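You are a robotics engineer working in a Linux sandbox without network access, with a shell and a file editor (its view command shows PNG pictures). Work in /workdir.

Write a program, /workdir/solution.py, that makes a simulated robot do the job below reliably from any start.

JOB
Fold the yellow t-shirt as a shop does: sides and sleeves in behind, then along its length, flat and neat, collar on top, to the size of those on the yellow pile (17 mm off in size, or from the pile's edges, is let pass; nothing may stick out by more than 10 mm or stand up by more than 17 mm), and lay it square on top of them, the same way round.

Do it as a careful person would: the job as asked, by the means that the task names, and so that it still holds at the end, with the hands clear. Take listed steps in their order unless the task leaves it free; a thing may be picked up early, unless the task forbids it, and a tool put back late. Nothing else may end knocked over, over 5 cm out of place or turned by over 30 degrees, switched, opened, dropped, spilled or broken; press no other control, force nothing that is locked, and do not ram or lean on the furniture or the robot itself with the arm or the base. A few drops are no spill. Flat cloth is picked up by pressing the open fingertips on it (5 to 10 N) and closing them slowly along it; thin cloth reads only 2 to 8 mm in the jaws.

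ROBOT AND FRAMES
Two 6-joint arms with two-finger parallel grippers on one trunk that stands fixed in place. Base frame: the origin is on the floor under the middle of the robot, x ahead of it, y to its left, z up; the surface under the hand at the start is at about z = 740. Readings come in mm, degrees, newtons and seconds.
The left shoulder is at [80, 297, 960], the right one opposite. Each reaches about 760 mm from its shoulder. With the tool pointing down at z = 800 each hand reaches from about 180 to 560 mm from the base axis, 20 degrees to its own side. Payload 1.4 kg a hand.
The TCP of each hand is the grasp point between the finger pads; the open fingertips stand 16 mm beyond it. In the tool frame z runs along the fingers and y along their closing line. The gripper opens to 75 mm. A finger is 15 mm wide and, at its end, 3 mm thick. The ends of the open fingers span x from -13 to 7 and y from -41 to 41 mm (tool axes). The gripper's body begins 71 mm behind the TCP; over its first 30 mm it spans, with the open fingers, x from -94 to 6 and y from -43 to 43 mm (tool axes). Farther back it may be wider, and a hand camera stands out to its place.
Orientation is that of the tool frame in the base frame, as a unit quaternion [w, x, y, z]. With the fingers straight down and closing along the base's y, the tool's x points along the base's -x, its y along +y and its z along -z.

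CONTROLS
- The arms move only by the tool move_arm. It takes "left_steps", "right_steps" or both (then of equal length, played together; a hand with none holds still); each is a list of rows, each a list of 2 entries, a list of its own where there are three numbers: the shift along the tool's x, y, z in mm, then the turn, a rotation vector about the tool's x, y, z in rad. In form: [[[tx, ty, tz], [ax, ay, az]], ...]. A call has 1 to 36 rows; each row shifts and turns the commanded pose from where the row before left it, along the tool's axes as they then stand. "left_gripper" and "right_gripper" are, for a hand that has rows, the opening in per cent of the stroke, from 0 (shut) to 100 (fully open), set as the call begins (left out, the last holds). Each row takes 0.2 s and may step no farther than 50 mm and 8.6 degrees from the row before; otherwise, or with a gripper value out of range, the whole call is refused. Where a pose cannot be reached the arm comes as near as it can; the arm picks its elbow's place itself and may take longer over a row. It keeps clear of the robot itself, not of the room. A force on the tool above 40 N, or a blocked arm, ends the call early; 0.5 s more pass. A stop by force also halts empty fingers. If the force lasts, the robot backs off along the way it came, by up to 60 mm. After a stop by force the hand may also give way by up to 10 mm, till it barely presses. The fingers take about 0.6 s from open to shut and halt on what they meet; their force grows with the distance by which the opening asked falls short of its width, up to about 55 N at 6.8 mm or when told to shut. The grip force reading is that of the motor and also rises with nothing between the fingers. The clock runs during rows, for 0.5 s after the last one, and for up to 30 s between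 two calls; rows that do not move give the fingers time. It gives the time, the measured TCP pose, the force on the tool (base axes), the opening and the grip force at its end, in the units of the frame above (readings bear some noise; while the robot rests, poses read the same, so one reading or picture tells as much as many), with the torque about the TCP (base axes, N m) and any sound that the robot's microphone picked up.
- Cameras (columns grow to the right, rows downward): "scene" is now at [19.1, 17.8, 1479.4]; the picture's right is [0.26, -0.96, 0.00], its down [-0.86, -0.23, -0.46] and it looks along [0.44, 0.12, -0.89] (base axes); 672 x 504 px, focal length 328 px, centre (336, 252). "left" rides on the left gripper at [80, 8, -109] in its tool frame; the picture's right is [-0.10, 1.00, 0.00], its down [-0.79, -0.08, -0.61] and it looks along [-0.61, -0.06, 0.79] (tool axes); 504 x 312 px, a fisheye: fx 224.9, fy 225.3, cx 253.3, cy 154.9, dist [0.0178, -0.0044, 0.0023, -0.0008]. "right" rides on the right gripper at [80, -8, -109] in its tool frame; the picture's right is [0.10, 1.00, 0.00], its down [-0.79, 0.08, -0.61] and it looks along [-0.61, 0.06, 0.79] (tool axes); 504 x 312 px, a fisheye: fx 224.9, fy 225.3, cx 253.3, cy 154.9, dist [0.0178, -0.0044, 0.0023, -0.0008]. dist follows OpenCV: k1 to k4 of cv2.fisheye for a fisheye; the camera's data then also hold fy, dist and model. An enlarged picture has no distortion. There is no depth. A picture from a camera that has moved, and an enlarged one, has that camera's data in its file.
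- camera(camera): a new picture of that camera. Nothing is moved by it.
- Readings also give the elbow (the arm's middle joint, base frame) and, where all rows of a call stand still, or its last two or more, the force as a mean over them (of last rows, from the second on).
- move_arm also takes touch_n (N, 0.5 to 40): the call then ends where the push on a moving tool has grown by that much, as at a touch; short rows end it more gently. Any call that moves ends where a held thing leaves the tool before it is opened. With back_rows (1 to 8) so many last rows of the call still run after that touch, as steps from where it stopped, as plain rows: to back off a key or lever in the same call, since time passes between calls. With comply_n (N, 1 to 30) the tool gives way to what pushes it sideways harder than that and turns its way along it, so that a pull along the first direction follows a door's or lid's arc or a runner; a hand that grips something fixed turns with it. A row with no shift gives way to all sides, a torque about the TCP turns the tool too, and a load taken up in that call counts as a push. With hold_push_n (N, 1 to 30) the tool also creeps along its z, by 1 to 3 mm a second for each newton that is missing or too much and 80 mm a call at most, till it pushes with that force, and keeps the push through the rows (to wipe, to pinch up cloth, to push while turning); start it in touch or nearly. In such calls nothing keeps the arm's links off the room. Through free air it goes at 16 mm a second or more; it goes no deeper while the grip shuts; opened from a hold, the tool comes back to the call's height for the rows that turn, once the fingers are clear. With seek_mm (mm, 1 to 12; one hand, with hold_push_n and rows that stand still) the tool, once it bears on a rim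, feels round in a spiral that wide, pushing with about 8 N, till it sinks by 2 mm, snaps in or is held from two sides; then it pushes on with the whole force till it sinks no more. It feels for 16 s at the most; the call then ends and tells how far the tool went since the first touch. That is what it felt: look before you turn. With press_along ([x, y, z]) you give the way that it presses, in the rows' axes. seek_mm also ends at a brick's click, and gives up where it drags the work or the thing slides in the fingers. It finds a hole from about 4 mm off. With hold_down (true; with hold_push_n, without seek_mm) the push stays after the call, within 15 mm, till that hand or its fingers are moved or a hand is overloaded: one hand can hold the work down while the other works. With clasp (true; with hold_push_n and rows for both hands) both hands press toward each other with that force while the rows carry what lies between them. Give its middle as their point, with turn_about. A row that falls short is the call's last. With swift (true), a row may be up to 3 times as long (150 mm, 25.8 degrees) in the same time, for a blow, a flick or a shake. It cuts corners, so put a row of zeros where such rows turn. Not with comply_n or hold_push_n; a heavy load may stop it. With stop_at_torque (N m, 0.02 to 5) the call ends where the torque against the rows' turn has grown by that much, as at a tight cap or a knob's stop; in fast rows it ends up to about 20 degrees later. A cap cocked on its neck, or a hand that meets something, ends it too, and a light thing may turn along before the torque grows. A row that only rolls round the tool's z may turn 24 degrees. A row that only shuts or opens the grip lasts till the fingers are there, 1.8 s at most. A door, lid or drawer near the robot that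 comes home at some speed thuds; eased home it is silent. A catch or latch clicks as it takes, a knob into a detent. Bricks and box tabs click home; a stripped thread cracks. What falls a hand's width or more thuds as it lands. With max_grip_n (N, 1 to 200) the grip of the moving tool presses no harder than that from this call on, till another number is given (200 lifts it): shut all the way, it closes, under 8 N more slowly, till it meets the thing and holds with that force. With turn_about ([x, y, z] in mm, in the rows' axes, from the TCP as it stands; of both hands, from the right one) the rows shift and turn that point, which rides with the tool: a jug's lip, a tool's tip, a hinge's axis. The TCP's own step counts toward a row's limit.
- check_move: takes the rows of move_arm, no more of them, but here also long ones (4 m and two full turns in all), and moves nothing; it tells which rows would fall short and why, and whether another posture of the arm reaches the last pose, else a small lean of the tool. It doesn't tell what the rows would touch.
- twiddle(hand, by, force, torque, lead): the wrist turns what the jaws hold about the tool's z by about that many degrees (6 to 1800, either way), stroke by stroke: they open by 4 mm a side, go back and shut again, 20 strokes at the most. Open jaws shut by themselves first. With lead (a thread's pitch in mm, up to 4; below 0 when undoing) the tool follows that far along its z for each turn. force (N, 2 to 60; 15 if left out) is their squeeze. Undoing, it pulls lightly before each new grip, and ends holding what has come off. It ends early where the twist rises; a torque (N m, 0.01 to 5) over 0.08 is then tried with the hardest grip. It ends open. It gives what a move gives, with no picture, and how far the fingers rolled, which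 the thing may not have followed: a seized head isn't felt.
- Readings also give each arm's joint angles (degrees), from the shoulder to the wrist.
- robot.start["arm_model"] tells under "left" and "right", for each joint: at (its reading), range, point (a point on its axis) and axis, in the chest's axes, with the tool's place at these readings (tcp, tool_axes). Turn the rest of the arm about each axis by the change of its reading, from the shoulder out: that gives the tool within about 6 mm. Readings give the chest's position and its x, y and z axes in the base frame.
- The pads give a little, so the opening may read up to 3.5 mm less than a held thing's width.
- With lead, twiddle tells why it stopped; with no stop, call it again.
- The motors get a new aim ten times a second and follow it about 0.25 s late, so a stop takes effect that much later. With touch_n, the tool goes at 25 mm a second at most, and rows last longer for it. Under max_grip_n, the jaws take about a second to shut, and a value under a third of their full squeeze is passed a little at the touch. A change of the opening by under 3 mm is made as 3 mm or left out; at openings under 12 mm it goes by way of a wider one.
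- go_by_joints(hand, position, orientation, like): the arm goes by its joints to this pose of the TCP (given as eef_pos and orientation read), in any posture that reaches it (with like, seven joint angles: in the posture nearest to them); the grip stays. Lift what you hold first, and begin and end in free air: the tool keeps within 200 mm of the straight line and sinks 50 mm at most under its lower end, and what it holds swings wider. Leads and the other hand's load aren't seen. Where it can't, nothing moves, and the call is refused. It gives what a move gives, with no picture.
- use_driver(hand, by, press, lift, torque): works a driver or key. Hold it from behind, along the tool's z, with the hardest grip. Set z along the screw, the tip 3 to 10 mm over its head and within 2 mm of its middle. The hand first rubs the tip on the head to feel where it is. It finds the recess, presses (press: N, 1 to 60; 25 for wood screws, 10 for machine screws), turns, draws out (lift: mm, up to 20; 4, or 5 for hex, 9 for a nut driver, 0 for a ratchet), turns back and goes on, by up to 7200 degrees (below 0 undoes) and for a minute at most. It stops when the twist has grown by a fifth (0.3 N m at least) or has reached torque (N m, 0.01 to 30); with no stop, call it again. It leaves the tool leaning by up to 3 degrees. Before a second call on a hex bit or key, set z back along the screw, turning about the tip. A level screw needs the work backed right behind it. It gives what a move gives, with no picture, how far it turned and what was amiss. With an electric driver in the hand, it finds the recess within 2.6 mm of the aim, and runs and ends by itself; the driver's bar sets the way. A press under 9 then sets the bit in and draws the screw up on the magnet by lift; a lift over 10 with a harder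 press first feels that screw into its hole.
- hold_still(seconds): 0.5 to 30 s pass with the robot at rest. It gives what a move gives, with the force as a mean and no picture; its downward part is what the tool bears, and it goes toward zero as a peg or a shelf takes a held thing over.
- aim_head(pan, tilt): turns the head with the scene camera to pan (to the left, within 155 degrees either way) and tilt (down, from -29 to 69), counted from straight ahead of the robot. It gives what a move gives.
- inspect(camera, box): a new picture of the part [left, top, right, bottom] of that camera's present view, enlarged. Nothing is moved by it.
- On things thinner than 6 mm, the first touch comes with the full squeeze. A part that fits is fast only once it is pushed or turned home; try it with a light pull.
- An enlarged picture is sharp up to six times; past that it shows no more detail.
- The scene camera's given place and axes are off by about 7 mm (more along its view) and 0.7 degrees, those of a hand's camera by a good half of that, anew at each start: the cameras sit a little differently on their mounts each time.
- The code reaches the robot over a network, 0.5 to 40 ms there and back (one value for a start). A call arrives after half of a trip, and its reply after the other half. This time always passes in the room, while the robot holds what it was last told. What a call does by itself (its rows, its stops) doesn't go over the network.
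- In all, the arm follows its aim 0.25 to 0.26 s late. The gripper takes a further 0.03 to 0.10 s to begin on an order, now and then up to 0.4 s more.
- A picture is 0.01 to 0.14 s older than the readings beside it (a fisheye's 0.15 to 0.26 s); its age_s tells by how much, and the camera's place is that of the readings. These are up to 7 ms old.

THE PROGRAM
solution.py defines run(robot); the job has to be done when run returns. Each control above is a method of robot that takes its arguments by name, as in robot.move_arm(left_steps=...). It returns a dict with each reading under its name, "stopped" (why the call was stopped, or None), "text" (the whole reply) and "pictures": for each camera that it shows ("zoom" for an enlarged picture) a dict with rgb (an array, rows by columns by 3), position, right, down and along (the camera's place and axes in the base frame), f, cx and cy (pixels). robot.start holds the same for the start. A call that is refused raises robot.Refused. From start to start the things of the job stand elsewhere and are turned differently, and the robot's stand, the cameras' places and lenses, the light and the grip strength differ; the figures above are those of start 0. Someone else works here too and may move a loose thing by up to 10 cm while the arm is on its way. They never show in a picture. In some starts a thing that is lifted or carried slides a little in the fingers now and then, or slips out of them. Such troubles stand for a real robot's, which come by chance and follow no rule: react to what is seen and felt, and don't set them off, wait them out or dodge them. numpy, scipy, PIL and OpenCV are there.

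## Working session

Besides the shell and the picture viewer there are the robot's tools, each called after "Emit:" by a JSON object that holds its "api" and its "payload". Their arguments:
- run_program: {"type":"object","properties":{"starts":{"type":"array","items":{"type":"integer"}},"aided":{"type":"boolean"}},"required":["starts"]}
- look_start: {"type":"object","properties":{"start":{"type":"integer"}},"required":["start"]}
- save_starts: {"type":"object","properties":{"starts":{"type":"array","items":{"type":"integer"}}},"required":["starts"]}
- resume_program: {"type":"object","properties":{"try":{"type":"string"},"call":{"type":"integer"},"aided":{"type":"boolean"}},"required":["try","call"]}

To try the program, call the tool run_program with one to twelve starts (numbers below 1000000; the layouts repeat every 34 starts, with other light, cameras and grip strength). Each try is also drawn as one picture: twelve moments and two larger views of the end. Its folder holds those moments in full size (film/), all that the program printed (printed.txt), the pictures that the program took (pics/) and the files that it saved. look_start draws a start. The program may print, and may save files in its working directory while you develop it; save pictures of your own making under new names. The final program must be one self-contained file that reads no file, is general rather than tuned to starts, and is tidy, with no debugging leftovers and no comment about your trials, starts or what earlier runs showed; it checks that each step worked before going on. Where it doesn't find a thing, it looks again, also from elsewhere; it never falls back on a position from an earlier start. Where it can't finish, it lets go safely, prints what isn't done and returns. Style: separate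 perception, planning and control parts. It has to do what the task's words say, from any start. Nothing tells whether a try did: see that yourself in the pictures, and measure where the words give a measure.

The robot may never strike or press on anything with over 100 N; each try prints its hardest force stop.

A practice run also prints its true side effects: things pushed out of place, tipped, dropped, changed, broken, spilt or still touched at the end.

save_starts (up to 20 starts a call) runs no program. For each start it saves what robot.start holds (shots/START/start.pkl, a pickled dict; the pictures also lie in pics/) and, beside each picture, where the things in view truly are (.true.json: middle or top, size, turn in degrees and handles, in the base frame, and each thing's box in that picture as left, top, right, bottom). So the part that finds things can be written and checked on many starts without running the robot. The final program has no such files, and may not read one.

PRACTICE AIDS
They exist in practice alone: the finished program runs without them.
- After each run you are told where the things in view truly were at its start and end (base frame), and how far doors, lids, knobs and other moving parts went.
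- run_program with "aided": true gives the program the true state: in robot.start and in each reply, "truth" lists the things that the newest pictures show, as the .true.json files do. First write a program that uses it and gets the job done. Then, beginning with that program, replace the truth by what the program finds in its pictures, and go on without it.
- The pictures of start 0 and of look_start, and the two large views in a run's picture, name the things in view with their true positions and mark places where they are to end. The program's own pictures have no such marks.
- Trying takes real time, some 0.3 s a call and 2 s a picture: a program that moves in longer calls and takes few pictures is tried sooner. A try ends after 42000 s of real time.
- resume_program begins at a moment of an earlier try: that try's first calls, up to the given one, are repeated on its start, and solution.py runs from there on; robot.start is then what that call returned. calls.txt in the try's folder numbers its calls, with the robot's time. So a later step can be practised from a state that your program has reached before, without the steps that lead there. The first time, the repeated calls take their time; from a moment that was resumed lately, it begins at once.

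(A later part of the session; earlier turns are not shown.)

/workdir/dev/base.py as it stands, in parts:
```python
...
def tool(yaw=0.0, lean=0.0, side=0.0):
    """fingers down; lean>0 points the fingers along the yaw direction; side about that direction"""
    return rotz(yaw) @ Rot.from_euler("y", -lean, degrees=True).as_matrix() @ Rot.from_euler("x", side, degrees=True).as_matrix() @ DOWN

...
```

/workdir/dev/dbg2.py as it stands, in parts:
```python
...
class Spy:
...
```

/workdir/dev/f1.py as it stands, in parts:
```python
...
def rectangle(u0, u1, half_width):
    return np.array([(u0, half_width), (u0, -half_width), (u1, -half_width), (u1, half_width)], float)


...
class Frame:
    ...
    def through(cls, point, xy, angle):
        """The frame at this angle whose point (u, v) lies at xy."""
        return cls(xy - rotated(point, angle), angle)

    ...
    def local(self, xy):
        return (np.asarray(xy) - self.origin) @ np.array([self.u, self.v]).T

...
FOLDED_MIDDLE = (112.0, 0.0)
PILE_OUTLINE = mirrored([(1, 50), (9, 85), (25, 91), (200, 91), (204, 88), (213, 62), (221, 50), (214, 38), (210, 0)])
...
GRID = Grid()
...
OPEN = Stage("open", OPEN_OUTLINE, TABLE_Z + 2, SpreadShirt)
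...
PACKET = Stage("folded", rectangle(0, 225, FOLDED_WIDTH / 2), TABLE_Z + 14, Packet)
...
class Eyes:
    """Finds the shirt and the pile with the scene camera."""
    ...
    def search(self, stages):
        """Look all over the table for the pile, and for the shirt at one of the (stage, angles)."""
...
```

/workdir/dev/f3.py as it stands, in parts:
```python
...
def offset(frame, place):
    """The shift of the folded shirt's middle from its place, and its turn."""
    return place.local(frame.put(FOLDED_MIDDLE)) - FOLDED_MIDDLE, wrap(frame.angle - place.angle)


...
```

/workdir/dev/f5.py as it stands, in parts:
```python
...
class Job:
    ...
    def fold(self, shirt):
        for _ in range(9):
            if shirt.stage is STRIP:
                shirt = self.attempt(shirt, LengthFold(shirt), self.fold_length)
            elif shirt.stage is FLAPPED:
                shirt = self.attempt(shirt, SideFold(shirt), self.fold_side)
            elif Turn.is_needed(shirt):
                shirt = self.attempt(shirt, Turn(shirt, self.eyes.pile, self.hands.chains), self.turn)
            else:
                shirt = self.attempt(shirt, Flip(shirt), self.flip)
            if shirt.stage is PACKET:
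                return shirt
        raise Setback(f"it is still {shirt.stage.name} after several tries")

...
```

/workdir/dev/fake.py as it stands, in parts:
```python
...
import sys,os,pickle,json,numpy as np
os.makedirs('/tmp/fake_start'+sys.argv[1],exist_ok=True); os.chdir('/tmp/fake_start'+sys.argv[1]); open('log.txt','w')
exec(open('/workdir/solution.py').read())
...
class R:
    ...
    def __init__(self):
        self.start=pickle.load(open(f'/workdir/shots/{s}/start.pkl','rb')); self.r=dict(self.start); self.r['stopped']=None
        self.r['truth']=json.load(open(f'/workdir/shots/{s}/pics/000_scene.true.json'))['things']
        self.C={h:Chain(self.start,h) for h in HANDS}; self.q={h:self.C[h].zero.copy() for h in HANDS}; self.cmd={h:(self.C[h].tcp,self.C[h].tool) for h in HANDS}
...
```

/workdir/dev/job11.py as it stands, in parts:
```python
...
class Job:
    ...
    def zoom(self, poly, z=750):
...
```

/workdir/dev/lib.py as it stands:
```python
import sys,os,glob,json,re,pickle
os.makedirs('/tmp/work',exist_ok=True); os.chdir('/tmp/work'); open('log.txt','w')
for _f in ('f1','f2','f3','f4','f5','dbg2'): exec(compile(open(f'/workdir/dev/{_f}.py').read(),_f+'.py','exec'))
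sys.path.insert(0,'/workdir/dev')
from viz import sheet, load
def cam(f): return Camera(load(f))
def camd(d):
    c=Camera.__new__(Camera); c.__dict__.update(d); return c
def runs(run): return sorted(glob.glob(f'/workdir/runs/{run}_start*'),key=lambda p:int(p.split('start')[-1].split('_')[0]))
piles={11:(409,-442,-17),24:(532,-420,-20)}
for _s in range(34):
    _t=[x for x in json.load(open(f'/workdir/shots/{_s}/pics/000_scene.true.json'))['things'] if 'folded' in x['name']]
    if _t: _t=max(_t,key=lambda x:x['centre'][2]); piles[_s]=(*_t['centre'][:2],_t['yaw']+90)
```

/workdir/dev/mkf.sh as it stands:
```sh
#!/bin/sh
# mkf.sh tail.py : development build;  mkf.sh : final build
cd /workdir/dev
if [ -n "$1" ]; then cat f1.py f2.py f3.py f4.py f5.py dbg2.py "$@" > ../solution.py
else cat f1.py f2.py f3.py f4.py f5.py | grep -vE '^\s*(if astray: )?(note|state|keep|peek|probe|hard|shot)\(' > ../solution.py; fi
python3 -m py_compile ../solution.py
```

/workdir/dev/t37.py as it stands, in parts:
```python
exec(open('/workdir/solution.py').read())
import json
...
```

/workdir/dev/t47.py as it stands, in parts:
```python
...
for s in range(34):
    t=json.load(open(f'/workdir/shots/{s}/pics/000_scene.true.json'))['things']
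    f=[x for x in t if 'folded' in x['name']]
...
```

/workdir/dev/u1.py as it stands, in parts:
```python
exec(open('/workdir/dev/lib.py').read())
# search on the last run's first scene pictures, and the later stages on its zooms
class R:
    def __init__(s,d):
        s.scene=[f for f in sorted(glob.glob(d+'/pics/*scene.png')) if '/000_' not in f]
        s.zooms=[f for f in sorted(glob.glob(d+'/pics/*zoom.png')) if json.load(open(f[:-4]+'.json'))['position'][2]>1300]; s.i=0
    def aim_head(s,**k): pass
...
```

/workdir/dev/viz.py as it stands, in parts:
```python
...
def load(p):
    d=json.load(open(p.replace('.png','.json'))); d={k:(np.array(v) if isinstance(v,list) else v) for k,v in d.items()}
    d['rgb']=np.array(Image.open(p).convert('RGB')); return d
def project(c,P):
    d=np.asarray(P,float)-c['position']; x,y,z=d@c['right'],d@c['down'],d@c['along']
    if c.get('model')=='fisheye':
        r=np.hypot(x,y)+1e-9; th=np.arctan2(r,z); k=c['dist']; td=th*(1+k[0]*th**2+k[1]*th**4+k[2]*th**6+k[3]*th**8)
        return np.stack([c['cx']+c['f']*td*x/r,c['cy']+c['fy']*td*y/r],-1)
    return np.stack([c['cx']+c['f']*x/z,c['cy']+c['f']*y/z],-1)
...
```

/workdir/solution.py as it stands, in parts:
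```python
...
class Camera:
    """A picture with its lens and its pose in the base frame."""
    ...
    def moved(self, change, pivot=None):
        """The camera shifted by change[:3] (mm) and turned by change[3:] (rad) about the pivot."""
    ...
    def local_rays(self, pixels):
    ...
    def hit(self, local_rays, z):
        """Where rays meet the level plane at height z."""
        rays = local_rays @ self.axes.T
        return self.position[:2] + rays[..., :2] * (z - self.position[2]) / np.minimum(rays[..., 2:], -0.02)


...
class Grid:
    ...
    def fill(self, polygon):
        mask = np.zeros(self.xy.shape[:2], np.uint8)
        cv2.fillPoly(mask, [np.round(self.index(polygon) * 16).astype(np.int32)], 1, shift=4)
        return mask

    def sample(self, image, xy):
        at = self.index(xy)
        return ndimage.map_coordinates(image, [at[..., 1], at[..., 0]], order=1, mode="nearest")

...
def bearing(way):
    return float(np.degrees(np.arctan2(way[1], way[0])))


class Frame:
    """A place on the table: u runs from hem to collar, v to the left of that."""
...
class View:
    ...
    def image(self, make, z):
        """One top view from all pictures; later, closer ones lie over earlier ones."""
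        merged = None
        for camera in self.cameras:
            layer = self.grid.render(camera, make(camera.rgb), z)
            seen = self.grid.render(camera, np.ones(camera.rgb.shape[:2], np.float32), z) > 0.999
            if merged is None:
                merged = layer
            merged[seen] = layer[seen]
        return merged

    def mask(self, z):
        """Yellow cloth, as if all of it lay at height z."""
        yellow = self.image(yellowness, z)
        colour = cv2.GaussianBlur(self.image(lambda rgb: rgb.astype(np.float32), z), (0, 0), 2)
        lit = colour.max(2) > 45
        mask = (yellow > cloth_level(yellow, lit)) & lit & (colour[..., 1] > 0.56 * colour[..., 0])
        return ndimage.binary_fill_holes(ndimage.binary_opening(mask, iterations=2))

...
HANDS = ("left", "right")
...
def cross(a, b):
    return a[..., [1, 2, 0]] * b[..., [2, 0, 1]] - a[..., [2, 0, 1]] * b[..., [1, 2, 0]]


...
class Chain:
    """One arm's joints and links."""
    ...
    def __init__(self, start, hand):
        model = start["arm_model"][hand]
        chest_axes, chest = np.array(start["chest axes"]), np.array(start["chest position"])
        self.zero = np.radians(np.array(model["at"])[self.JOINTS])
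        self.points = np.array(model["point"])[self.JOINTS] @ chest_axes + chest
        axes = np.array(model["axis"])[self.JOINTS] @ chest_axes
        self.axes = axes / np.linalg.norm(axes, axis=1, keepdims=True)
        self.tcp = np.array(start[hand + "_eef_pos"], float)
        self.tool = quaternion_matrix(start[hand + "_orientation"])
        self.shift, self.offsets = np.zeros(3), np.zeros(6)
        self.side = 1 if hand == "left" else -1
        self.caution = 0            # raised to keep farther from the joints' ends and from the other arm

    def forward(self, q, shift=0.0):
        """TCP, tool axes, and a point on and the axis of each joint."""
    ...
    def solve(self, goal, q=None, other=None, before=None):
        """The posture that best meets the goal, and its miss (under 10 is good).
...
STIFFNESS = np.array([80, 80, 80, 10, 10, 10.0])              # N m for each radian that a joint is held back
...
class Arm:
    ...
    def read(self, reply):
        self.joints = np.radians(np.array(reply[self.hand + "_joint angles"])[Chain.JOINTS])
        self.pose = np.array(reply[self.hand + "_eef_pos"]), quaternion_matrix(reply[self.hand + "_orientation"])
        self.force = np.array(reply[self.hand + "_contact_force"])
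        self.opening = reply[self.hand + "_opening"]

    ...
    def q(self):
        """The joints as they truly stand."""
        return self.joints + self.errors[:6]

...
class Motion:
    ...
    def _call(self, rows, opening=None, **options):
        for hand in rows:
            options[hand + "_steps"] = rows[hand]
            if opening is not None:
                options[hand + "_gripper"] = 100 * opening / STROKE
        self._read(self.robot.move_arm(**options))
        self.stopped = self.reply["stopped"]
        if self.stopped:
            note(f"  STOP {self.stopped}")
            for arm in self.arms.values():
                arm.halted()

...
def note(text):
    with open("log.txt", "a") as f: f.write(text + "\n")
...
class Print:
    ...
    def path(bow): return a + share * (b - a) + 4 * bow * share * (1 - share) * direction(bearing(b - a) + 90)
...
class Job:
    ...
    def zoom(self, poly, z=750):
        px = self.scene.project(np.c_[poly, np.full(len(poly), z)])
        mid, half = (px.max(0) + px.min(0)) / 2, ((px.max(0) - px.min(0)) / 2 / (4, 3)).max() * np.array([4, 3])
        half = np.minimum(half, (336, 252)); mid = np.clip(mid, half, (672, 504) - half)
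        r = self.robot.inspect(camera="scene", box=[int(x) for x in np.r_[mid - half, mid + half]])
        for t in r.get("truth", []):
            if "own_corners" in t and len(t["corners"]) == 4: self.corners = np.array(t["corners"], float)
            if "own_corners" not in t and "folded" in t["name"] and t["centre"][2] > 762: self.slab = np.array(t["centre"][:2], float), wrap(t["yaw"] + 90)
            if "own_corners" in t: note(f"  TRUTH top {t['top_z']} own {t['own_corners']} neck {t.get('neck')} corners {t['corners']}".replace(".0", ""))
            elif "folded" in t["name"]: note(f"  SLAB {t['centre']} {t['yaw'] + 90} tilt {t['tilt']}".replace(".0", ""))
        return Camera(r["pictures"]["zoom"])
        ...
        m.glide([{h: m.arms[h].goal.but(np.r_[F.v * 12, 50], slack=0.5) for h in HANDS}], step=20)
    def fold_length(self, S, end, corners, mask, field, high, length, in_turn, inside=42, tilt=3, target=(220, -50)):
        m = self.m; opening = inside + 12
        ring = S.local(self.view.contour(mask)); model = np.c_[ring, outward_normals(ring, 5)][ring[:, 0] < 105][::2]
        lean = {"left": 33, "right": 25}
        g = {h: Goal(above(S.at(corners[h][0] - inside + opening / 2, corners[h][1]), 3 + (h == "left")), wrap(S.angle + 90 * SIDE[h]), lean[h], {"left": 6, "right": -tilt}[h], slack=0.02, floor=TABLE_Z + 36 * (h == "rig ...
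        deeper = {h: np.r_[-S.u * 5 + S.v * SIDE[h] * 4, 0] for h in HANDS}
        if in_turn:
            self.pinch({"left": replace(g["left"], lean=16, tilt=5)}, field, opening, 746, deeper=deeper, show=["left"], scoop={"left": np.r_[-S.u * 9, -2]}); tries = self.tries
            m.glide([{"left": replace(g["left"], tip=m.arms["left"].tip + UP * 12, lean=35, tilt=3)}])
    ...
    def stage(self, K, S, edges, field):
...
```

```bash
cd /workdir/dev; cat > fake2.py <<'EOF'
"""dry run: perfect arms, drawn pictures, cloth that does what the plan expects"""
import sys,os,pickle,json,numpy as np
os.environ["FAKE"]="1"
os.makedirs('/tmp/fake_start'+sys.argv[1],exist_ok=True); os.chdir('/tmp/fake_start'+sys.argv[1]); open('log.txt','w')
exec(compile(open('/workdir/solution.py').read(),'/workdir/solution.py','exec'))
sys.path.insert(0,'/workdir/dev')
from viz import load
s=int(sys.argv[1])%34
T=json.load(open(f'/workdir/shots/{s}/pics/000_scene.true.json'))['things']
P={11:(409,-442,-17),24:(532,-420,-20)}.get(s)
if P is None:
    t=max([x for x in T if 'folded' in x['name']],key=lambda x:x['centre'][2]); P=(*t['centre'][:2],t['yaw']+90)
class W:
    pile=Frame.through((114.5,0),np.array(P[:2]),P[2])
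    c=np.array(T[0]['own_corners'])[:,:2]; hem=(c[0]+c[1])/2
    frame=Frame(hem,bearing(np.array(T[0]['neck'][:2])-hem)); stage=OPEN; up=False
HEAD=load('/workdir/runs/026_start462/pics/005_scene.png')
def draw(p):
    c=Camera(p); h,w=p['rgb'].shape[:2]; px=np.stack(np.meshgrid(np.arange(w),np.arange(h)),-1).reshape(-1,2); rays=c.local_rays(px)
    im=np.full((h*w,3),(150,140,130),np.uint8); Y=(225,190,50)
    def put(poly,z,col):
        m=cv2.GaussianBlur(GRID.fill(poly).astype(np.float32),(0,0),1); im[GRID.sample(m,c.hit(rays,z))>.5]=col
    for z in (745,758,768): put(W.pile.put(PILE_OUTLINE),z,Y)
    z=W.stage.z+(42 if W.up else 0); put(W.frame.put(W.stage.outline),z,Y)
    if W.stage is PACKET:
        for a in ((40,60,40),(80,90,30),(110,140,15)): put(W.frame.put(rectangle(*a)),z+8,(120,130,60))
    return dict(p,rgb=im.reshape(h,w,3))
class R:
    class Refused(Exception): pass
    def __init__(self):
        self.start=pickle.load(open(f'/workdir/shots/{s}/start.pkl','rb')); self.r=dict(self.start); self.r['stopped']=None; self.r.pop('truth',None); self.n=0
        self.C={h:Chain(self.start,h) for h in HANDS}; self.q={h:self.C[h].zero.copy() for h in HANDS}; self.cmd={h:(self.C[h].tcp,self.C[h].tool) for h in HANDS}
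    def aim_head(self,**k): return self.r
    def hold_still(self,**k): return self.r
    def go_by_joints(self,hand,position,orientation,like): json.dumps([position,orientation,like]); self.cmd[hand]=self.C[hand].forward(self.q[hand])[:2]; return self.r
    def camera(self,camera):
        if camera=='scene': return dict(self.r,pictures={'scene':draw(HEAD)})
        p=dict(self.start['pictures'][camera]); c=self.C[camera]; a,A=c.forward(self.q[camera])[:2]; M=A@c.tool.T
        p['position']=a+M@(np.array(p['position'])-c.tcp)
        for k in ('right','down','along'): p[k]=M@np.array(p[k])
        return dict(self.r,pictures={camera:draw(p)})
    def inspect(self,camera,box):
        assert 0<=box[0]<box[2]<=672 and 0<=box[1]<box[3]<=504,box
        k=672/(box[2]-box[0]); p=dict(HEAD,f=HEAD['f']*k,cx=(HEAD['cx']-box[0])*k,cy=(HEAD['cy']-box[1])*k)
        return dict(self.r,pictures={'zoom':draw(p)})
    def move_arm(self,**k):
        self.n+=1; json.dumps(k)
        for h in HANDS:
            if h+'_steps' not in k: continue
            assert 1<=len(k[h+'_steps'])<=36
            for sh,tu in k[h+'_steps']:
                assert np.linalg.norm(sh)<=50 and np.linalg.norm(tu)<=.15
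                p,T=self.cmd[h]; self.cmd[h]=p,T=p+T@sh,T@Rot.from_rotvec(tu).as_matrix()
                for _ in range(4):
                    a,A,pts,ax=self.C[h].forward(self.q[h]); Jm=np.vstack([cross(ax,a-pts).T,ax.T*100])
                    self.q[h]=self.q[h]+np.linalg.solve(Jm.T@Jm+np.eye(6),Jm.T@np.r_[p-a,100*Rot.from_matrix(T@A.T).as_rotvec()])
            a,A,_,_=self.C[h].forward(self.q[h]); d=np.degrees(self.q[h])
            self.r[h+'_joint angles']=[d[0],d[1],0,*d[2:]]; self.r[h+'_eef_pos']=a; x=Rot.from_matrix(A).as_quat(); self.r[h+'_orientation']=[x[3],*x[:3]]
            self.r[h+'_contact_force']=[0,0,7]
            if h+'_gripper' in k: assert 0<=k[h+'_gripper']<=100; self.r[h+'_opening']=max(k[h+'_gripper']*.75,5.5)
            n=len(k[h+'_steps'])
        self.r['t']+=n*.2+.5
        return dict(self.r)
FRICTION=FRICTION*0; STIFFNESS=STIFFNESS*1e6
rng=np.random.default_rng(s)
def hook(name):
    old=getattr(Job,name)
    def step(self,shirt,plan,holds):
        W.plan=plan; old(self,shirt,plan,holds); W.stage=plan.stage; W.frame=plan.end.moved(rng.normal(0,4,2),rng.normal(0,1.5),FOLDED_MIDDLE)
        if name=='tow': W.up=True; W.frame=W.frame.moved(rng.normal(0,12,2),rng.normal(0,4),FOLDED_MIDDLE)
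        if W.up: note(f'  WORLD {offset(W.frame,W.pile)}')
    setattr(Job,name,step)
for n in ('turn','flip','fold_side','fold_length','slide','tow'): hook(n)
_r=R(); _t=time.process_time(); run(_r); print('start',s,'t',round(_r.r['t'],1),'calls',_r.n,'cpu',round(time.process_time()-_t))
EOF
cat > d0.py <<'EOF'

_run = run
def run(robot):
    _run(Spy(robot))
EOF
./mkf.sh d0.py; time python3 fake2.py 3; cat /tmp/fake_start3/log.txt
```

```text
start 3 t 199.4 calls 116 cpu 23
SEARCH open aim -10 rough [242.8 -68.9] 12 pile (array([ 365.9, -378.8]), 5.7)
  area 1.01 whole True
open: shift [5.2 2.2] -1.0 share 1.00 strain 0.1 at [459.5 -24.4] 11.0
  hold left (30, 135) cost 0 heading 60
  hold right (362, -165) cost 0 heading 40
  new cloth 0
  left sees: change [-0.  0.  0.] [-0. -0.  0.] share 1.00 n 821 surprise 0
  right sees: change [-0.  -0.3  0.1] [-0.   0.  -0.1] share 1.00 n 562 surprise 0
[press 2 []] t=14.4 real=2 gap=205
    l tip=[251.2  72.3 740. ] e=[ 0. -0.  0.] h/l/t=60/5/-0 F=7 o=40.0
    r tip=[ 633.7 -158.6  740. ] e=[-0.  0.  0.] h/l/t=40/25/0 F=7 o=40.0
  left touch: off -3.0
  right touch: off -3.0
  landed {'left': (array([ 0.3, -0.3,  0.1]), 5.5, 7), 'right': (array([-0.3, -0.4,  0.4]), 5.5, 7)}
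[laid] t=20.7 real=2 gap=181
    l tip=[584.1 363.7 746. ] e=[-0.1 -0.   0. ] h/l/t=-35/9/1 F=7 o=5.5
    r tip=[320.6   3.5 746. ] e=[-0. -0. -0.] h/l/t=-55/20/0 F=7 o=5.5
  area 1.01 whole True
open: shift [  7.9 -11.8] 0.7 share 1.00 strain 0.1 at [461.8 156.2] -83.3
  new cloth 0
  left sees: change [ 0.2  0.2 -0.1] [-0.  0. -0.] share 1.00 n 581 surprise 0
  right sees: change [ 0.1  1.2 -0.3] [0.1 0.  0.1] share 1.00 n 587 surprise 0
[press 2 []] t=37.9 real=3 gap=165
    l tip=[344.1 334.2 740. ] e=[-0.1  0.2  0. ] h/l/t=97/12/0 F=7 o=40.0
    r tip=[384.2 -31.8 740. ] e=[-0.5  0.6 -0. ] h/l/t=97/12/0 F=7 o=40.0
  left touch: off -3.0
  right touch: off -3.0
  landed {'left': (array([ 0.2,  0.4, -0.7]), 5.5, 7), 'right': (array([-0.3,  0.4, -0.6]), 5.5, 7)}
[laid] t=49.0 real=4 gap=145
    l tip=[710.3 158.4 754. ] e=[-0.  0. -0.] h/l/t=34/48/-10 F=7 o=5.5
    r tip=[ 441.2 -116.4  754. ] e=[-0. -0.  0.] h/l/t=45/12/-0 F=7 o=5.5
  area 1.01 whole True
folded on one side: shift [-2.4 -0.5] -0.4 share 1.00 strain 0.1 at [530.2  73.2] -135.4
  new cloth 0
  left sees: change [ 0.1 -0.2 -1.7] [0.  0.1 0.1] share 1.00 n 484 surprise 0
  right sees: change [-0.2  0.5 -0.5] [-0.   0.1  0.1] share 1.00 n 881 surprise 0
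[press 2 []] t=68.6 real=5 gap=46
    l tip=[562.1 325.  740. ] e=[ 0.  0. -0.] h/l/t=45/8/0 F=7 o=42.0
    r tip=[281.8 172.2 739.9] e=[-0.6  0.1 -0.1] h/l/t=45/9/-3 F=7 o=42.0
  left touch: off -3.0
  right touch: off -3.1
  landed {'left': (array([-0.1, -0.3, -0.6]), 5.5, 7), 'right': (array([-0.7,  0. , -0.8]), 5.5, 7)}
  far edge moved [0. 0. 0. 0. 0. 0. 0. 0. 0. 0.]
  far edge moved [0. 0. 0. 0. 0. 0. 0. 0. 0. 0.]
[laid] t=74.3 real=5 gap=79
    l tip=[641.2 244.4 764. ] e=[-0.  0. -0.] h/l/t=43/25/-4 F=7 o=5.5
    r tip=[480.  -29.6 790. ] e=[ 0.  0. -0.] h/l/t=45/8/0 F=7 o=5.5
  area 1.01 whole True
folded on both sides: at [694.6 224.6] -136.8 shift [-7.7  1.2] -1.2 left [95. 94. 94. 95. 95. 94. 95. 95. 94.] right [-94. -95. -95. -94. -95. -95. -94. -94. -95.] end 431 width 190 [429. 430. 430. 430. 429. 430. 430. 430. 431. 430.]
  new cloth 0
  left sees: change [-0.5  0.6  0.1] [-0.2 -0.1 -0.1] share 1.00 n 773 surprise 0
  right sees: change [ 1.  -0.8 -0.2] [-0.   0.  -0.1] share 1.00 n 786 surprise 0
[press 2 []] t=93.3 real=6 gap=47
    l tip=[340.2  -2.9 742. ] e=[0.6 0.6 0. ] h/l/t=-47/33/6 F=7 o=54.0
    r tip=[ 444.5 -115.6  741. ] e=[ 0.3 -0.5 -0. ] h/l/t=133/21/-3 F=7 o=54.0
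  left touch: off -3.0
  right touch: off -3.0
  landed {'left': (array([11.5,  9.5, -2.3]), 5.5, 7), 'right': (array([ 0.7, -0.4, -1. ]), 5.5, 7)}
  edges [31.5 31.  23.3] share 0.54
[laid] t=105.2 real=7 gap=44
    l tip=[433.6  90.1 795.1] e=[ 0.2 -0.1  0.1] h/l/t=-47/33/0 F=7 o=5.5
    r tip=[532.7 -37.4 795. ] e=[-0. -0. -0.] h/l/t=133/11/-5 F=7 o=5.5
  area 1.01 whole True
folded: at [ 345.5 -100.5] 42.7 shift [13.1  1.7] -0.5 left [95. 95. 95. 94. 94. 94. 94. 94. 94.] right [-94. -94. -94. -95. -94. -94. -94. -94. -95.] end 225 width 188 [225. 225. 225. 225. 225. 224. 225. 225. 224. 225.]
PILE (array([ 364.1, -379. ]), 5.9)
  right sees: change [ 3.1 -0.6 -0.4] [-0.1 -0.1 -0.1] share 1.00 n 542 surprise 1
  direct 1 4.0
  direct -1 821.7
PLAN Slide {'corner': 1, 'at': 139.6, 'cost': 0.3, 'miss': -0.5, 'slip': array([-25.6, -16.1,  -8.5,  -4.6,  -2.8,  -1.5]), 'bows': array([0., 0.]), 'over': 0.0} to [ 560.1 -132.9] 26
  new cloth 0
  right sees: change [-1.1  0.6 -3.4] [-0.1  0.1  0.2] share 0.67 n 509 surprise 1
[press 2 []] t=125.6 real=10 gap=428
    r tip=[501.5 -63.7 745.3] e=[-0.  0.  0.] h/l/t=43/10/14 F=7 o=54.0
  landed {'right': (array([-9.5, 10.3, -5.7]), 5.5, 7)}
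[laid] t=129.8 real=10 gap=512
    r tip=[ 613.2 -179.   754.6] e=[-0. -0. -0.] h/l/t=28/22/12 F=7 o=5.5
  hard right 16 at [ 634. -222.  835.] q [  4.  66.  33.  57.  73. -19.]
  area 1.01 whole True
folded: at [ 457.7 -181.9] 24.2 shift [-1.5  0.6] -1.7 left [94. 94. 94. 94. 94. 94. 94. 94. 95.] right [-94. -94. -94. -95. -94. -94. -95. -94. -95.] end 226 width 188 [225. 225. 226. 225. 225. 225. 225. 225. 225. 225.]
PILE (array([ 364.1, -379. ]), 5.9)
  direct 1 -8.7
  direct -1 2075.4
PLAN Tow  to [ 365.1 -378.9] 6
  new cloth 0
  new cloth 0
  right sees: change [ 1.1  1.  -1. ] [ 0.1 -0.  -0. ] share 0.71 n 688 surprise 1
[press 2 []] t=146.5 real=13 gap=518
    r tip=[ 535.7 -234.1  745.3] e=[ 0.1 -0.7  0. ] h/l/t=24/10/14 F=7 o=54.0
  landed {'right': (array([-5.6, 12.1, -5.7]), 5.5, 7)}
  tow grip [ 49.8 -65.5] left 312 turn -18 clamp -0 10
  leg to 210 hand [235.9 192.9] tail [193.1 245.6] dist 216 cost 0.1 {'miss': -0.3, 'slip': array([-0.3, -4. , -5.6, -7.1, -7.1, -5.5]), 'bows': array([-30., -10.]), 'over': 0.0}
[left 210] t=151.0 real=13 gap=522
    r tip=[ 450.6 -305.4  840. ] e=[-0.  0. -0.] h/l/t=20/10/24 F=7 o=5.5
  edges [105.2 -78.7   9.2] share 0.56
  leg to 165 hand [171.8 120.8] tail [122.7 121.1] dist 172 cost 0.0 {'miss': -0.4, 'slip': array([-11.2,  -6.4,  -4.4,  -4. ,  -4.8,  -6.7]), 'bows': array([ 0. , -9.2]), 'over': 0.0}
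[left 165] t=151.9 real=13 gap=524
    r tip=[ 417.4 -335.4  840.1] e=[0.1 0.3 0.1] h/l/t=16/10/24 F=7 o=5.5
  edges [-76.3 -25.2 -76.6] share 0.56
  leg to 125 hand [135.7  94.4] tail [98.8 91.2] dist 178 cost 0.0 {'miss': -0.3, 'slip': array([-7.8, -4.5, -3.1, -3.2, -4.6, -7.3]), 'bows': array([ 0. , -8.1]), 'over': 0.0}
[left 125] t=152.8 real=14 gap=526
    r tip=[ 387.6 -362.5  840. ] e=[-0.  0.  0.] h/l/t=14/10/24 F=7 o=5.5
  edges [-66.1  48.6 -74.8] share 0.56
  leg to 90 hand [103.2  70.5] tail [76.8 69.1] dist 187 cost 0.0 {'miss': -0.2, 'slip': array([-6.5, -3.4, -2.2, -2.7, -4.8, -8.2]), 'bows': array([ 0. , -7.1]), 'over': 0.0}
[left 90] t=153.7 real=14 gap=528
    r tip=[ 361.9 -386.2  839.9] e=[ 0.3 -0.1 -0.1] h/l/t=12/10/24 F=7 o=5.5
  edges [-45.4  65.6 -73.6] share 0.56
  leg to 14 hand [75.3 49.6] tail [56.  49.4] dist 193 cost 0.0 {'miss': 0.2, 'slip': array([-6.7, -6. , -5.4, -4.8, -4.3, -3.8]), 'bows': array([0., 0.]), 'over': 0.0}
[left 14] t=155.2 real=14 gap=531
    r tip=[ 303.  -434.4  798. ] e=[-0.  0.  0.] h/l/t=7/10/24 F=7 o=5.5
  print [-24.1 -22.8] 7.5 score 0.14
  finish off [11.2  8.4] pull 14
[laid] t=156.1 real=15 gap=532
    r tip=[ 292.6 -443.8  797.7] e=[-0.1  0.1 -0.3] h/l/t=7/10/24 F=7 o=5.5
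  WORLD (array([ 7.5, -1. ]), -0.3275978652517324)
  print [ 9.2 -0.7] -0.4 score 0.99
  union [ 7.7 -1.2 -0.5] cost 2.9 overhang [12.3 43.  49.1]
SURVEY (array([16.7, -2.2]), -0.9396334256809382) misfit [18.   3.9]
NUDGE side 1 at [50.  79.1] by (array([-12.9,  12.5]), 0.0)
[press 2 []] t=165.2 real=15 gap=466
    r tip=[ 313.3 -305.9  786.1] e=[ 0.  0. -0.] h/l/t=5/10/-4 F=7 o=54.0
  landed {'right': (array([  1.8, -21.9,  -2.1]), 5.5, 7)}
[laid] t=168.2 real=15 gap=459
    r tip=[ 301.3 -316.4  796. ] e=[ 0.1  0.  -0. ] h/l/t=5/10/-10 F=7 o=5.5
  WORLD (array([ 7.9, 12.4]), -1.6585813653899208)
  print [6.  1.6] -1.0 score 0.99
  union [ 7.5  0.5 -0.3] cost 2.1 overhang [ 0.5 42.8 48.1]
SURVEY (array([17.4, 12.3]), -2.2815162714565247) misfit [20.8 16.4]
NUDGE side -1 at [ 50.  -78.1] by (array([-15., -20.]), 2.466627971582767)
[press 2 []] t=177.1 real=16 gap=529
    r tip=[ 324.6 -446.5  786.1] e=[-0.  0. -0.] h/l/t=4/10/4 F=7 o=54.0
  landed {'right': (array([-1.4, 22. , -2.1]), 5.5, 7)}
[laid] t=180.3 real=16 gap=530
    r tip=[ 312.1 -448.2  796. ] e=[-0.1 -0.2 -0. ] h/l/t=6/10/10 F=7 o=5.5
  WORLD (array([-1.3, -5.1]), 3.1266389149865574)
  print [-1.2  1.8] 2.7 score 0.99
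  union [ 6.3 -0.4 -0. ] cost 3.8 overhang [14.6 34.4 42.7]
SURVEY (array([ 6.8, -5.4]), 2.8652142888564356) misfit [11.  10.5]
NUDGE side 1 at [50.  79.1] by (array([-4.1, 12.3]), -2.859334735139498)
[press 2 []] t=189.2 real=16 gap=469
    r tip=[ 299.2 -314.8  786.1] e=[0. 0. 0.] h/l/t=9/8/-4 F=7 o=54.0
  landed {'right': (array([  3.4, -21.7,  -2.1]), 5.5, 7)}
[laid] t=192.2 real=16 gap=462
    r tip=[ 299.1 -321.5  795.8] e=[ 0.1  0.  -0.2] h/l/t=6/8/-10 F=7 o=5.5
  WORLD (array([-1.2,  5.6]), 1.5482451193425106)
  print [-1.5 -1.5] 1.0 score 0.99
  union [ 6.4 -1.4  0.1] cost 3.6 overhang [ 8.  34.4 41.9]
SURVEY (array([7., 4.]), 1.1217914180380149) misfit [8.7 6. ]/workdir/solution.py:1421: RuntimeWarning: invalid value encountered in divide
  keeps = (lead * way > 0) & (np.abs(np.abs(lead) / band - 1.1) < 0.5) & (len(postures) <= 4)

real	0m16.898s
user	0m23.114s
sys	0m0.393s
```

```bash
cd /workdir/dev; export OMP_NUM_THREADS=1 OPENBLAS_NUM_THREADS=1; time (seq 0 33 | xargs -P 2 -I{} sh -c 'python3 -W ignore fake2.py {} 2>&1 | tail -4'); for s in $(seq 0 33); do echo "== $s"; grep -E 'PLAN|hard|ASTRAY|direct' /tmp/fake_start$s/log.txt | cut -c1-200 | sed -e "s/'slip': array([^)]*), //"; done
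```

```text
start 0 t 180.9 calls 105 cpu 13
start 1 t 164.3 calls 89 cpu 15
start 2 t 178.8 calls 98 cpu 15
start 3 t 199.4 calls 116 cpu 16
start 4 t 176.6 calls 98 cpu 15
start 5 t 178.0 calls 98 cpu 15
start 6 t 158.0 calls 88 cpu 12
start 7 t 174.1 calls 97 cpu 15
start 8 t 164.6 calls 88 cpu 14
start 9 t 168.6 calls 96 cpu 12
start 10 t 187.7 calls 107 cpu 15
start 11 t 179.3 calls 99 cpu 15
start 12 t 186.7 calls 105 cpu 15
start 13 t 188.3 calls 107 cpu 15
start 14 t 144.1 calls 79 cpu 11
start 15 t 181.2 calls 106 cpu 12
start 16 t 203.3 calls 117 cpu 15
Not done: the shirt is folded and on the pile, but not square on it (an edge lies 20 mm off).
start 17 t 181.7 calls 105 cpu 12
start 18 t 154.2 calls 86 cpu 11
start 19 t 198.3 calls 115 cpu 13
Not done: the shirt is folded and on the pile, but not square on it (an edge lies 16 mm off).
start 20 t 197.9 calls 115 cpu 14
start 21 t 196.7 calls 115 cpu 14
start 22 t 170.3 calls 95 cpu 12
start 23 t 163.1 calls 89 cpu 13
start 24 t 191.5 calls 109 cpu 14
start 25 t 162.1 calls 87 cpu 13
start 26 t 169.0 calls 96 cpu 10
start 27 t 177.6 calls 98 cpu 12
start 28 t 158.8 calls 88 cpu 9
Not done: the shirt is folded and on the pile, but not square on it (an edge lies 18 mm off).
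start 29 t 181.6 calls 106 cpu 10
start 30 t 177.8 calls 98 cpu 11
start 31 t 170.7 calls 97 cpu 10
start 32 t 178.6 calls 98 cpu 12
Not done: the shirt is folded and on the pile, but not square on it (an edge lies 16 mm off).
start 33 t 199.5 calls 115 cpu 13
== 0
  direct 1 -2.4
  direct -1 1627.1
PLAN Tow  to [ 362.2 -372.6] 20
== 1
  direct 1 5.1
  direct -1 902.8
PLAN Slide {'corner': 1, 'at': 127.4, 'cost': 0.3, 'miss': -0.5, 'bows': array([0., 0.]), 'over': 0.0} to [ 582.9 -189.1] 21
  direct 1 -8.8
  direct -1 2049.3
PLAN Tow  to [ 367.9 -417.3] 1
== 2
  hard right 74 at [695. -25. 740.] q [24. 81. 34. 17. 91.  1.]
  direct 1 159.4
  direct -1 360.2
PLAN Slide {'corner': 1, 'at': 119.7, 'cost': 4.2, 'miss': 0.3, 'bows': array([-120., -100.]), 'over': 0.0} to [574.  -85.6] 47
  hard right 26 at [ 662. -158.  835.] q [ 10.  67.  33.  48.  72. -31.]
  direct 1 -6.0
  direct -1 1232.0
PLAN Tow  to [ 399.5 -301.7] -13
== 3
  direct 1 4.0
  direct -1 821.7
PLAN Slide {'corner': 1, 'at': 139.6, 'cost': 0.3, 'miss': -0.5, 'bows': array([0., 0.]), 'over': 0.0} to [ 560.1 -132.9] 26
  hard right 16 at [ 634. -222.  835.] q [  4.  66.  33.  57.  73. -19.]
  direct 1 -8.7
  direct -1 2075.4
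PLAN Tow  to [ 365.1 -378.9] 6
== 4
  direct 1 2.4
  direct -1 897.3
PLAN Slide {'corner': 1, 'at': 113.3, 'cost': 0.3, 'miss': 0.5, 'bows': array([-30., -10.]), 'over': 0.0} to [ 543.3 -109.5] 46
  hard right 20 at [ 626. -188.  835.] q [  9.  66.  33.  59.  75. -34.]
  direct 1 -8.8
  direct -1 1856.0
PLAN Tow  to [ 417.4 -378. ] 16
== 5
  direct 1 512.1
  direct -1 357.4
PLAN Slide {'corner': 1, 'at': 118.7, 'cost': 0.6, 'miss': -0.0, 'bows': array([-60., -70.]), 'over': 0.0} to [ 613.7 -333. ] 12
  hard right 20 at [ 644. -444.  835.] q [-17.  67.  33.  52.  73. -25.]
  direct 1 -8.2
  direct -1 1476.0
PLAN Tow  to [ 364.5 -525.3] -18
== 6
  direct 1 -1.9
  direct -1 2607.3
PLAN Tow  to [ 319.7 -464.5] 28
== 7
  direct 1 520.0
  direct -1 277.3
PLAN Slide {'corner': 1, 'at': 148.2, 'cost': 0.3, 'miss': -0.5, 'bows': array([0., 0.]), 'over': 0.0} to [ 601.8 -298.4] -7
  direct 1 -8.6
  direct -1 2113.5
PLAN Tow  to [ 304.6 -399.5] -27
== 8
  hard right 16 at [593.  16. 795.] q [  39.   74.   34.   55.  107. -109.]
  direct 1 7.7
  direct -1 828.7
PLAN Slide {'corner': 1, 'at': 119.7, 'cost': 0.3, 'miss': 0.5, 'bows': array([-30., -10.]), 'over': 0.0} to [ 585.4 -126. ] 30
  direct 1 -8.8
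  direct -1 1863.2
PLAN Tow  to [ 390.2 -349.7] 0
== 9
  direct 1 -2.4
  direct -1 1516.6
PLAN Tow  to [ 363.3 -307.2] 12
== 10
  direct 1 10.3
  direct -1 3044.8
PLAN Slide {'corner': 1, 'at': 78.2, 'cost': 3.5, 'miss': -1.9, 'bows': array([90., 20.]), 'over': 0.0} to [433.9  -5.8] 20
  direct 1 -5.5
  direct -1 2462.9
PLAN Tow  to [ 312.2 -295.4] 30
== 11
  hard right 17 at [598.  17. 795.] q [  39.   74.   33.   53.  110. -110.]
  direct 1 531.3
  direct -1 305.4
PLAN Slide {'corner': 1, 'at': 106.2, 'cost': 2.0, 'miss': 0.0, 'bows': array([-105.,  -90.]), 'over': 0.0} to [ 610.1 -238.5] 33
  hard right 25 at [ 668. -338.  835.] q [ -6.  67.  32.  51.  73. -34.]
  direct 1 -7.1
  direct -1 1328.3
PLAN Tow  to [ 404.8 -441.4] -17
== 12
  direct 1 480.7
  direct -1 238.4
PLAN Slide {'corner': 1, 'at': 134.6, 'cost': 2.0, 'miss': 0.0, 'bows': array([-105.,  -90.]), 'over': 0.0} to [ 575.9 -154.9] 30
  hard right 23 at [ 652. -242.  835.] q [  3.  67.  33.  54.  74. -24.]
  direct 1 -6.8
  direct -1 1209.8
PLAN Tow  to [ 360.1 -346.6] -20
== 13
  direct 1 28.6
  direct -1 739.6
PLAN Slide {'corner': 1, 'at': 127.4, 'cost': 0.3, 'miss': -0.5, 'bows': array([0., 0.]), 'over': 0.0} to [ 541.2 -146.5] 18
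  direct 1 -8.8
  direct -1 2032.4
PLAN Tow  to [ 314. -363.] -2
== 14
  direct 1 -2.7
  direct -1 1921.9
PLAN Tow  to [ 270.2 -351.4] 3
== 15
  direct 1 -2.4
  direct -1 1666.5
PLAN Tow  to [ 358.4 -466. ] 18
== 16
  direct 1 140.5
  direct -1 520.5
PLAN Slide {'corner': 1, 'at': 115.3, 'cost': 0.5, 'miss': -0.0, 'bows': array([-60., -70.]), 'over': 0.0} to [ 583.6 -182.6] 44
  hard right 31 at [ 665. -262.  835.] q [  2.  67.  33.  53.  77. -38.]
  direct 1 -8.4
  direct -1 1515.1
PLAN Tow  to [ 474.2 -477.6] 14
== 17
  hard right 18 at [595.  28. 795.] q [  41.   75.   34.   52.  110. -110.]
  hard right 16 at [601.  28. 810.] q [  38.   72.   34.   53.  102. -109.]
  direct 1 -2.3
  direct -1 2442.8
PLAN Tow  to [ 366.9 -489. ] 28
== 18
  direct 1 0.4
  direct -1 979.2
PLAN Tow  to [ 390.9 -285.5] 4
== 19
  direct 1 1074.3
  direct -1 184.9
PLAN Slide {'corner': 1, 'at': 112.4, 'cost': 3.0, 'miss': 0.3, 'bows': array([-120., -100.]), 'over': 0.0} to [ 599.8 -286. ] 32
  hard right 15 at [ 634. -340.  755.] q [ -6.  75.  33.  54.  75. -36.]
  hard right 31 at [ 660. -380.  835.] q [ -9.  67.  33.  52.  77. -37.]
  direct 1 -5.9
  direct -1 1256.4
PLAN Tow  to [ 375.6 -450.3] -28
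== 20
  direct 1 1808.7
  direct -1 62.2
PLAN Slide {'corner': -1, 'at': 157.4, 'cost': 10.1, 'miss': 0.3, 'bows': array([45.,  0.]), 'over': 0.0} to [ 420.7 -104.2] -6
  direct 1 2200.5
  direct -1 1.1
PLAN Tow  to [ 535.9 -339.4] -16
== 21
  direct 1 337.8
  direct -1 372.2
PLAN Slide {'corner': 1, 'at': 140.3, 'cost': 0.3, 'miss': -0.5, 'bows': array([0., 0.]), 'over': 0.0} to [ 587.3 -288.3] -0
  direct 1 -8.6
  direct -1 2079.1
PLAN Tow  to [ 304.8 -424.4] -20
== 22
  hard right 58 at [701. -44. 740.] q [22. 81. 34. 17. 90.  1.]
  direct 1 -0.7
  direct -1 1114.4
PLAN Tow  to [ 322.9 -384.3] 3
== 23
  direct 1 1.0
  direct -1 870.6
PLAN Slide {'corner': 1, 'at': 129.9, 'cost': 0.3, 'miss': 0.5, 'bows': array([-30., -10.]), 'over': 0.0} to [ 545.4 -100.1] 32
  direct 1 -8.8
  direct -1 1801.0
PLAN Tow  to [ 358.2 -330.1] 2
== 24
  hard right 22 at [612.  36. 795.] q [  42.   77.   34.   45.  116. -112.]
  hard right 20 at [617.  36. 810.] q [  40.   74.   34.   46.  111. -112.]
  direct 1 1375.5
  direct -1 150.7
PLAN Slide {'corner': -1, 'at': 144.9, 'cost': 8.4, 'miss': 0.1, 'bows': array([-30., -20.]), 'over': 0.0} to [ 469.4 -152. ] -30
  direct 1 1817.6
  direct -1 -0.5
PLAN Tow  to [ 542.5 -411.4] -20
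== 25
  direct 1 56.1
  direct -1 630.8
PLAN Slide {'corner': 1, 'at': 132.1, 'cost': 0.3, 'miss': 0.5, 'bows': array([-30., -10.]), 'over': 0.0} to [ 592.2 -181.6] 16
  direct 1 -8.7
  direct -1 1920.1
PLAN Tow  to [ 349.6 -351.6] -14
== 26
  direct 1 -2.3
  direct -1 2281.4
PLAN Tow  to [ 303.1 -333.6] 14
== 27
  direct 1 95.9
  direct -1 600.2
PLAN Slide {'corner': 1, 'at': 116.5, 'cost': 0.3, 'miss': 0.5, 'bows': array([-30., -10.]), 'over': 0.0} to [ 596.3 -224. ] 30
  hard right 26 at [ 657. -319.  835.] q [ -4.  66.  33.  54.  76. -30.]
  direct 1 -8.7
  direct -1 1841.1
PLAN Tow  to [ 401.4 -447. ] -0
== 28
  direct 1 -1.9
  direct -1 1353.2
PLAN Tow  to [ 308.2 -514. ] 6
== 29
  hard right 15 at [595.  11. 795.] q [  39.   74.   34.   55.  107. -109.]
  direct 1 -1.0
  direct -1 1124.8
PLAN Tow  to [ 331.9 -453.2] -1
== 30
  direct 1 1298.8
  direct -1 118.1
PLAN Slide {'corner': -1, 'at': 160.0, 'cost': 12.2, 'miss': -0.2, 'bows': array([-45., -30.]), 'over': 0.0} to [428.9 -58.4] -40
  direct 1 1746.1
  direct -1 -0.7
PLAN Tow  to [ 494.3 -336.2] -20
== 31
  direct 1 -2.7
  direct -1 2188.6
PLAN Tow  to [ 359.3 -475. ] 26
== 32
  direct 1 638.7
  direct -1 175.1
PLAN Slide {'corner': 1, 'at': 101.2, 'cost': 6.1, 'miss': 1.4, 'bows': array([-150., -180.]), 'over': 0.0} to [564.3 -71.7] 58
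  hard right 18 at [ 613. -115.  755.] q [ 17.  75.  32.  53.  75. -38.]
  hard right 36 at [ 654. -141.  835.] q [ 14.  67.  32.  51.  78. -39.]
  direct 1 -2.9
  direct -1 753.0
PLAN Tow  to [ 447.5 -306.8] -12
== 33
  direct 1 275.2
  direct -1 490.6
PLAN Slide {'corner': 1, 'at': 131.6, 'cost': 0.3, 'miss': -0.5, 'bows': array([0., 0.]), 'over': 0.0} to [ 607.9 -308.5] -4
  direct 1 -8.5
  direct -1 2155.8
PLAN Tow  to [ 316.2 -423.6] -24
real	3m52.611s
user	7m25.238s
sys	0m8.512s
```

```bash
cd /workdir/dev; ls /workdir/runs | sed 's/_start.*//' | uniq -c | tr '\n' ' '; cat > u2.py <<'EOF'
exec(open('/workdir/dev/lib.py').read())
class R:
    def __init__(s,d):
        s.scene=[f for f in sorted(glob.glob(d+'/pics/*scene.png')) if '/000_' not in f]
        s.zooms=[f for f in sorted(glob.glob(d+'/pics/*zoom.png')) if json.load(open(f[:-4]+'.json'))['position'][2]>1300]; s.i=0
    def aim_head(s,**k): pass
    def camera(s,camera): return {'pictures':{'scene':load(s.scene[0])}}
    def inspect(s,**k): return {'pictures':{'zoom':load(s.zooms[s.i])}}
Eyes.AIMS=Eyes.AIMS[:1]
for run in sys.argv[1:]:
  for d in runs(run):
    r=R(d); e=Eyes(r); st=int(d.split('start')[-1].split('_')[0]); open('log.txt','w')
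    if not r.scene or not r.zooms: continue
    try: s=e.search([(OPEN,range(-180,180,4))])
    except Setback as x: print(d,'FAIL',x,open('log.txt').read()); continue
    L=open('log.txt').read(); p=piles[st%34]
    print(run,st,st%34,re.search('area \S+',L)[0],re.search('share.*strain \S+',L)[0],'pile err',Frame((0,0),p[2]).local(e.pile.put((114.5,0))-p[:2]),round(e.pile.angle-p[2],1))
EOF
python3 -W ignore u2.py 022 023 024 025 026
```

```text
      1 002       1 004       1 005       3 006       8 007      12 008       3 009      12 010      12 011       8 012      12 013      12 014      12 015       1 016       1 017      12 018       4 019       8 020      12 021      12 022      12 023      12 024      12 025      12 026       1 027 022 0 0 area 0.99 share 1.00 strain 0.2 pile err [-3.9  1.1] 0.9
022 39 5 area 1.02 share 1.00 strain 0.2 pile err [-4.2 12.9] 0.2
022 76 8 area 1.05 share 1.00 strain 0.2 pile err [15.4  3.6] 1.1
022 113 11 area 1.05 share 1.00 strain 0.2 pile err [12.1 -1. ] 1.4
022 150 14 area 1.04 share 1.00 strain 0.2 pile err [11.3 -7.1] -0.3
022 187 17 area 1.05 share 1.00 strain 0.2 pile err [ -2.7 -10.7] -1.5
022 225 21 area 1.05 share 1.00 strain 0.3 pile err [1.6 1.3] -0.7
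022 261 23 area 0.98 share 1.00 strain 0.1 pile err [-4.2 -0.1] -0.5
022 299 27 area 1.03 share 1.00 strain 0.2 pile err [  4.  -10.2] 0.7
022 336 30 area 1.01 share 1.00 strain 0.2 pile err [-4.1 -3.1] -1.0
022 372 32 area 0.99 share 1.00 strain 0.2 pile err [  1.8 -15.6] -0.1
022 376 2 area 1.04 share 1.00 strain 0.2 pile err [12.   2.7] -0.2
023 14 14 area 1.01 share 1.00 strain 0.2 pile err [-4.3  3.3] -0.3
023 40 6 area 1.02 share 1.00 strain 0.2 pile err [  4.5 -14.2] -0.6
023 73 5 area 0.98 share 1.00 strain 0.2 pile err [-6.1 -5.5] 0.4
023 122 20 area 1.01 share 1.00 strain 0.3 pile err [-12.  -11.1] -0.5
023 146 10 area 1.01 share 1.00 strain 0.2 pile err [ 1.9 -1.3] -0.4
023 189 19 area 1.01 share 1.00 strain 0.2 pile err [ 4.8 10.3] 0.0
023 227 23 area 1.00 share 1.00 strain 0.1 pile err [-10.3   7.3] -1.1
023 256 18 area 1.02 share 1.00 strain 0.2 pile err [-6.2 -2.4] -0.4
023 288 16 area 1.09 share 1.00 strain 0.3 pile err [29.4 -5.2] 0.6
023 313 7 area 1.00 share 1.00 strain 0.2 pile err [ 2.9 -3.2] 0.4
023 357 17 area 1.01 share 1.00 strain 0.2 pile err [5.1 0.8] 0.2
023 374 0 area 1.07 share 1.00 strain 0.3 pile err [ 4.4 10.4] 0.0
024 10 10 area 1.05 share 1.00 strain 0.2 pile err [11.6 -7.2] -0.6
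024 54 20 area 1.02 share 1.00 strain 0.2 pile err [-6.  -6.9] -0.6
024 73 5 area 0.98 share 1.00 strain 0.2 pile err [-6.2 -5.5] 0.5
024 109 7 area 0.99 share 1.00 strain 0.2 pile err [-12.9  -3.8] -0.6
024 136 0 area 1.00 share 1.00 strain 0.2 pile err [ 0.6 -1.1] -0.5
024 184 14 area 1.00 share 1.00 strain 0.1 pile err [-7.3 -5. ] 0.4
024 220 16 area 1.05 share 1.00 strain 0.2 pile err [ 0.7 -8.3] 0.4
024 264 26 area 1.06 share 1.00 strain 0.3 pile err [15.9  2.4] -1.5
024 302 30 area 1.04 share 1.00 strain 0.2 pile err [-6.4  5.1] -1.0
024 317 11 area 0.99 share 1.00 strain 0.2 pile err [-5.3  4. ] 0.4
024 364 24 area 1.03 share 1.00 strain 0.2 pile err [ 9.5 10.2] -5.1
024 405 31 area 1.03 share 1.00 strain 0.2 pile err [21.  -9.6] -0.1
025 44 10 area 1.03 share 1.00 strain 0.2 pile err [ 8.1 -0.3] -0.6
025 88 20 area 1.04 share 1.00 strain 0.3 pile err [14.1 -7. ] -1.4
025 126 24 area 1.04 share 1.00 strain 0.2 pile err [ 3.7 -4.2] -5.7
025 166 30 area 1.06 share 1.00 strain 0.2 pile err [17.5  5.7] -1.0
025 202 32 area 1.00 share 1.00 strain 0.2 pile err [-6.7  4.6] 0.6
025 206 2 area 1.01 share 1.00 strain 0.2 pile err [  8.3 -11.7] -0.4
025 257 19 area 1.02 share 1.00 strain 0.2 pile err [-0.   3.7] -0.1
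025 272 0 area 1.00 share 1.00 strain 0.2 pile err [-3.9  1.9] 1.0
025 311 5 area 1.02 share 1.00 strain 0.2 pile err [ 16.3 -16. ] -0.2
025 354 14 area 1.06 share 1.00 strain 0.3 pile err [  6.2 -15. ] -0.2
025 390 16 area 1.02 share 1.00 strain 0.2 pile err [ 3.2 -2.1] 0.2
025 425 17 area 1.05 share 1.00 strain 0.2 pile err [  6.8 -12.8] 0.7
026 462 20 area 1.02 share 1.00 strain 0.2 pile err [-3.9  4. ] -0.4
026 508 32 area 1.00 share 1.00 strain 0.2 pile err [-9.1 -8.1] 0.5
026 534 24 area 1.02 share 1.00 strain 0.2 pile err [-5.  -2.7] -4.9
026 551 7 area 1.02 share 1.00 strain 0.2 pile err [-11.  -13.8] 0.1
026 590 12 area 0.99 share 1.00 strain 0.3 pile err [-6.6  3.3] -0.2
026 637 25 area 1.02 share 0.99 strain 0.2 pile err [14.6  9.1] 0.2
026 651 5 area 1.02 share 1.00 strain 0.2 pile err [-0.4  3.1] 0.1
026 696 16 area 0.98 share 1.00 strain 0.2 pile err [-16.4  21. ] 0.6
026 731 17 area 1.02 share 1.00 strain 0.2 pile err [ -8.  -14.2] 0.5
026 751 3 area 1.01 share 1.00 strain 0.1 pile err [-0.6  0.5] -0.3
026 804 22 area 1.00 share 1.00 strain 0.3 pile err [1.  1.8] -0.9
026 844 28 area 0.99 share 1.00 strain 0.2 pile err [-3.2  2.9] 0.3
```

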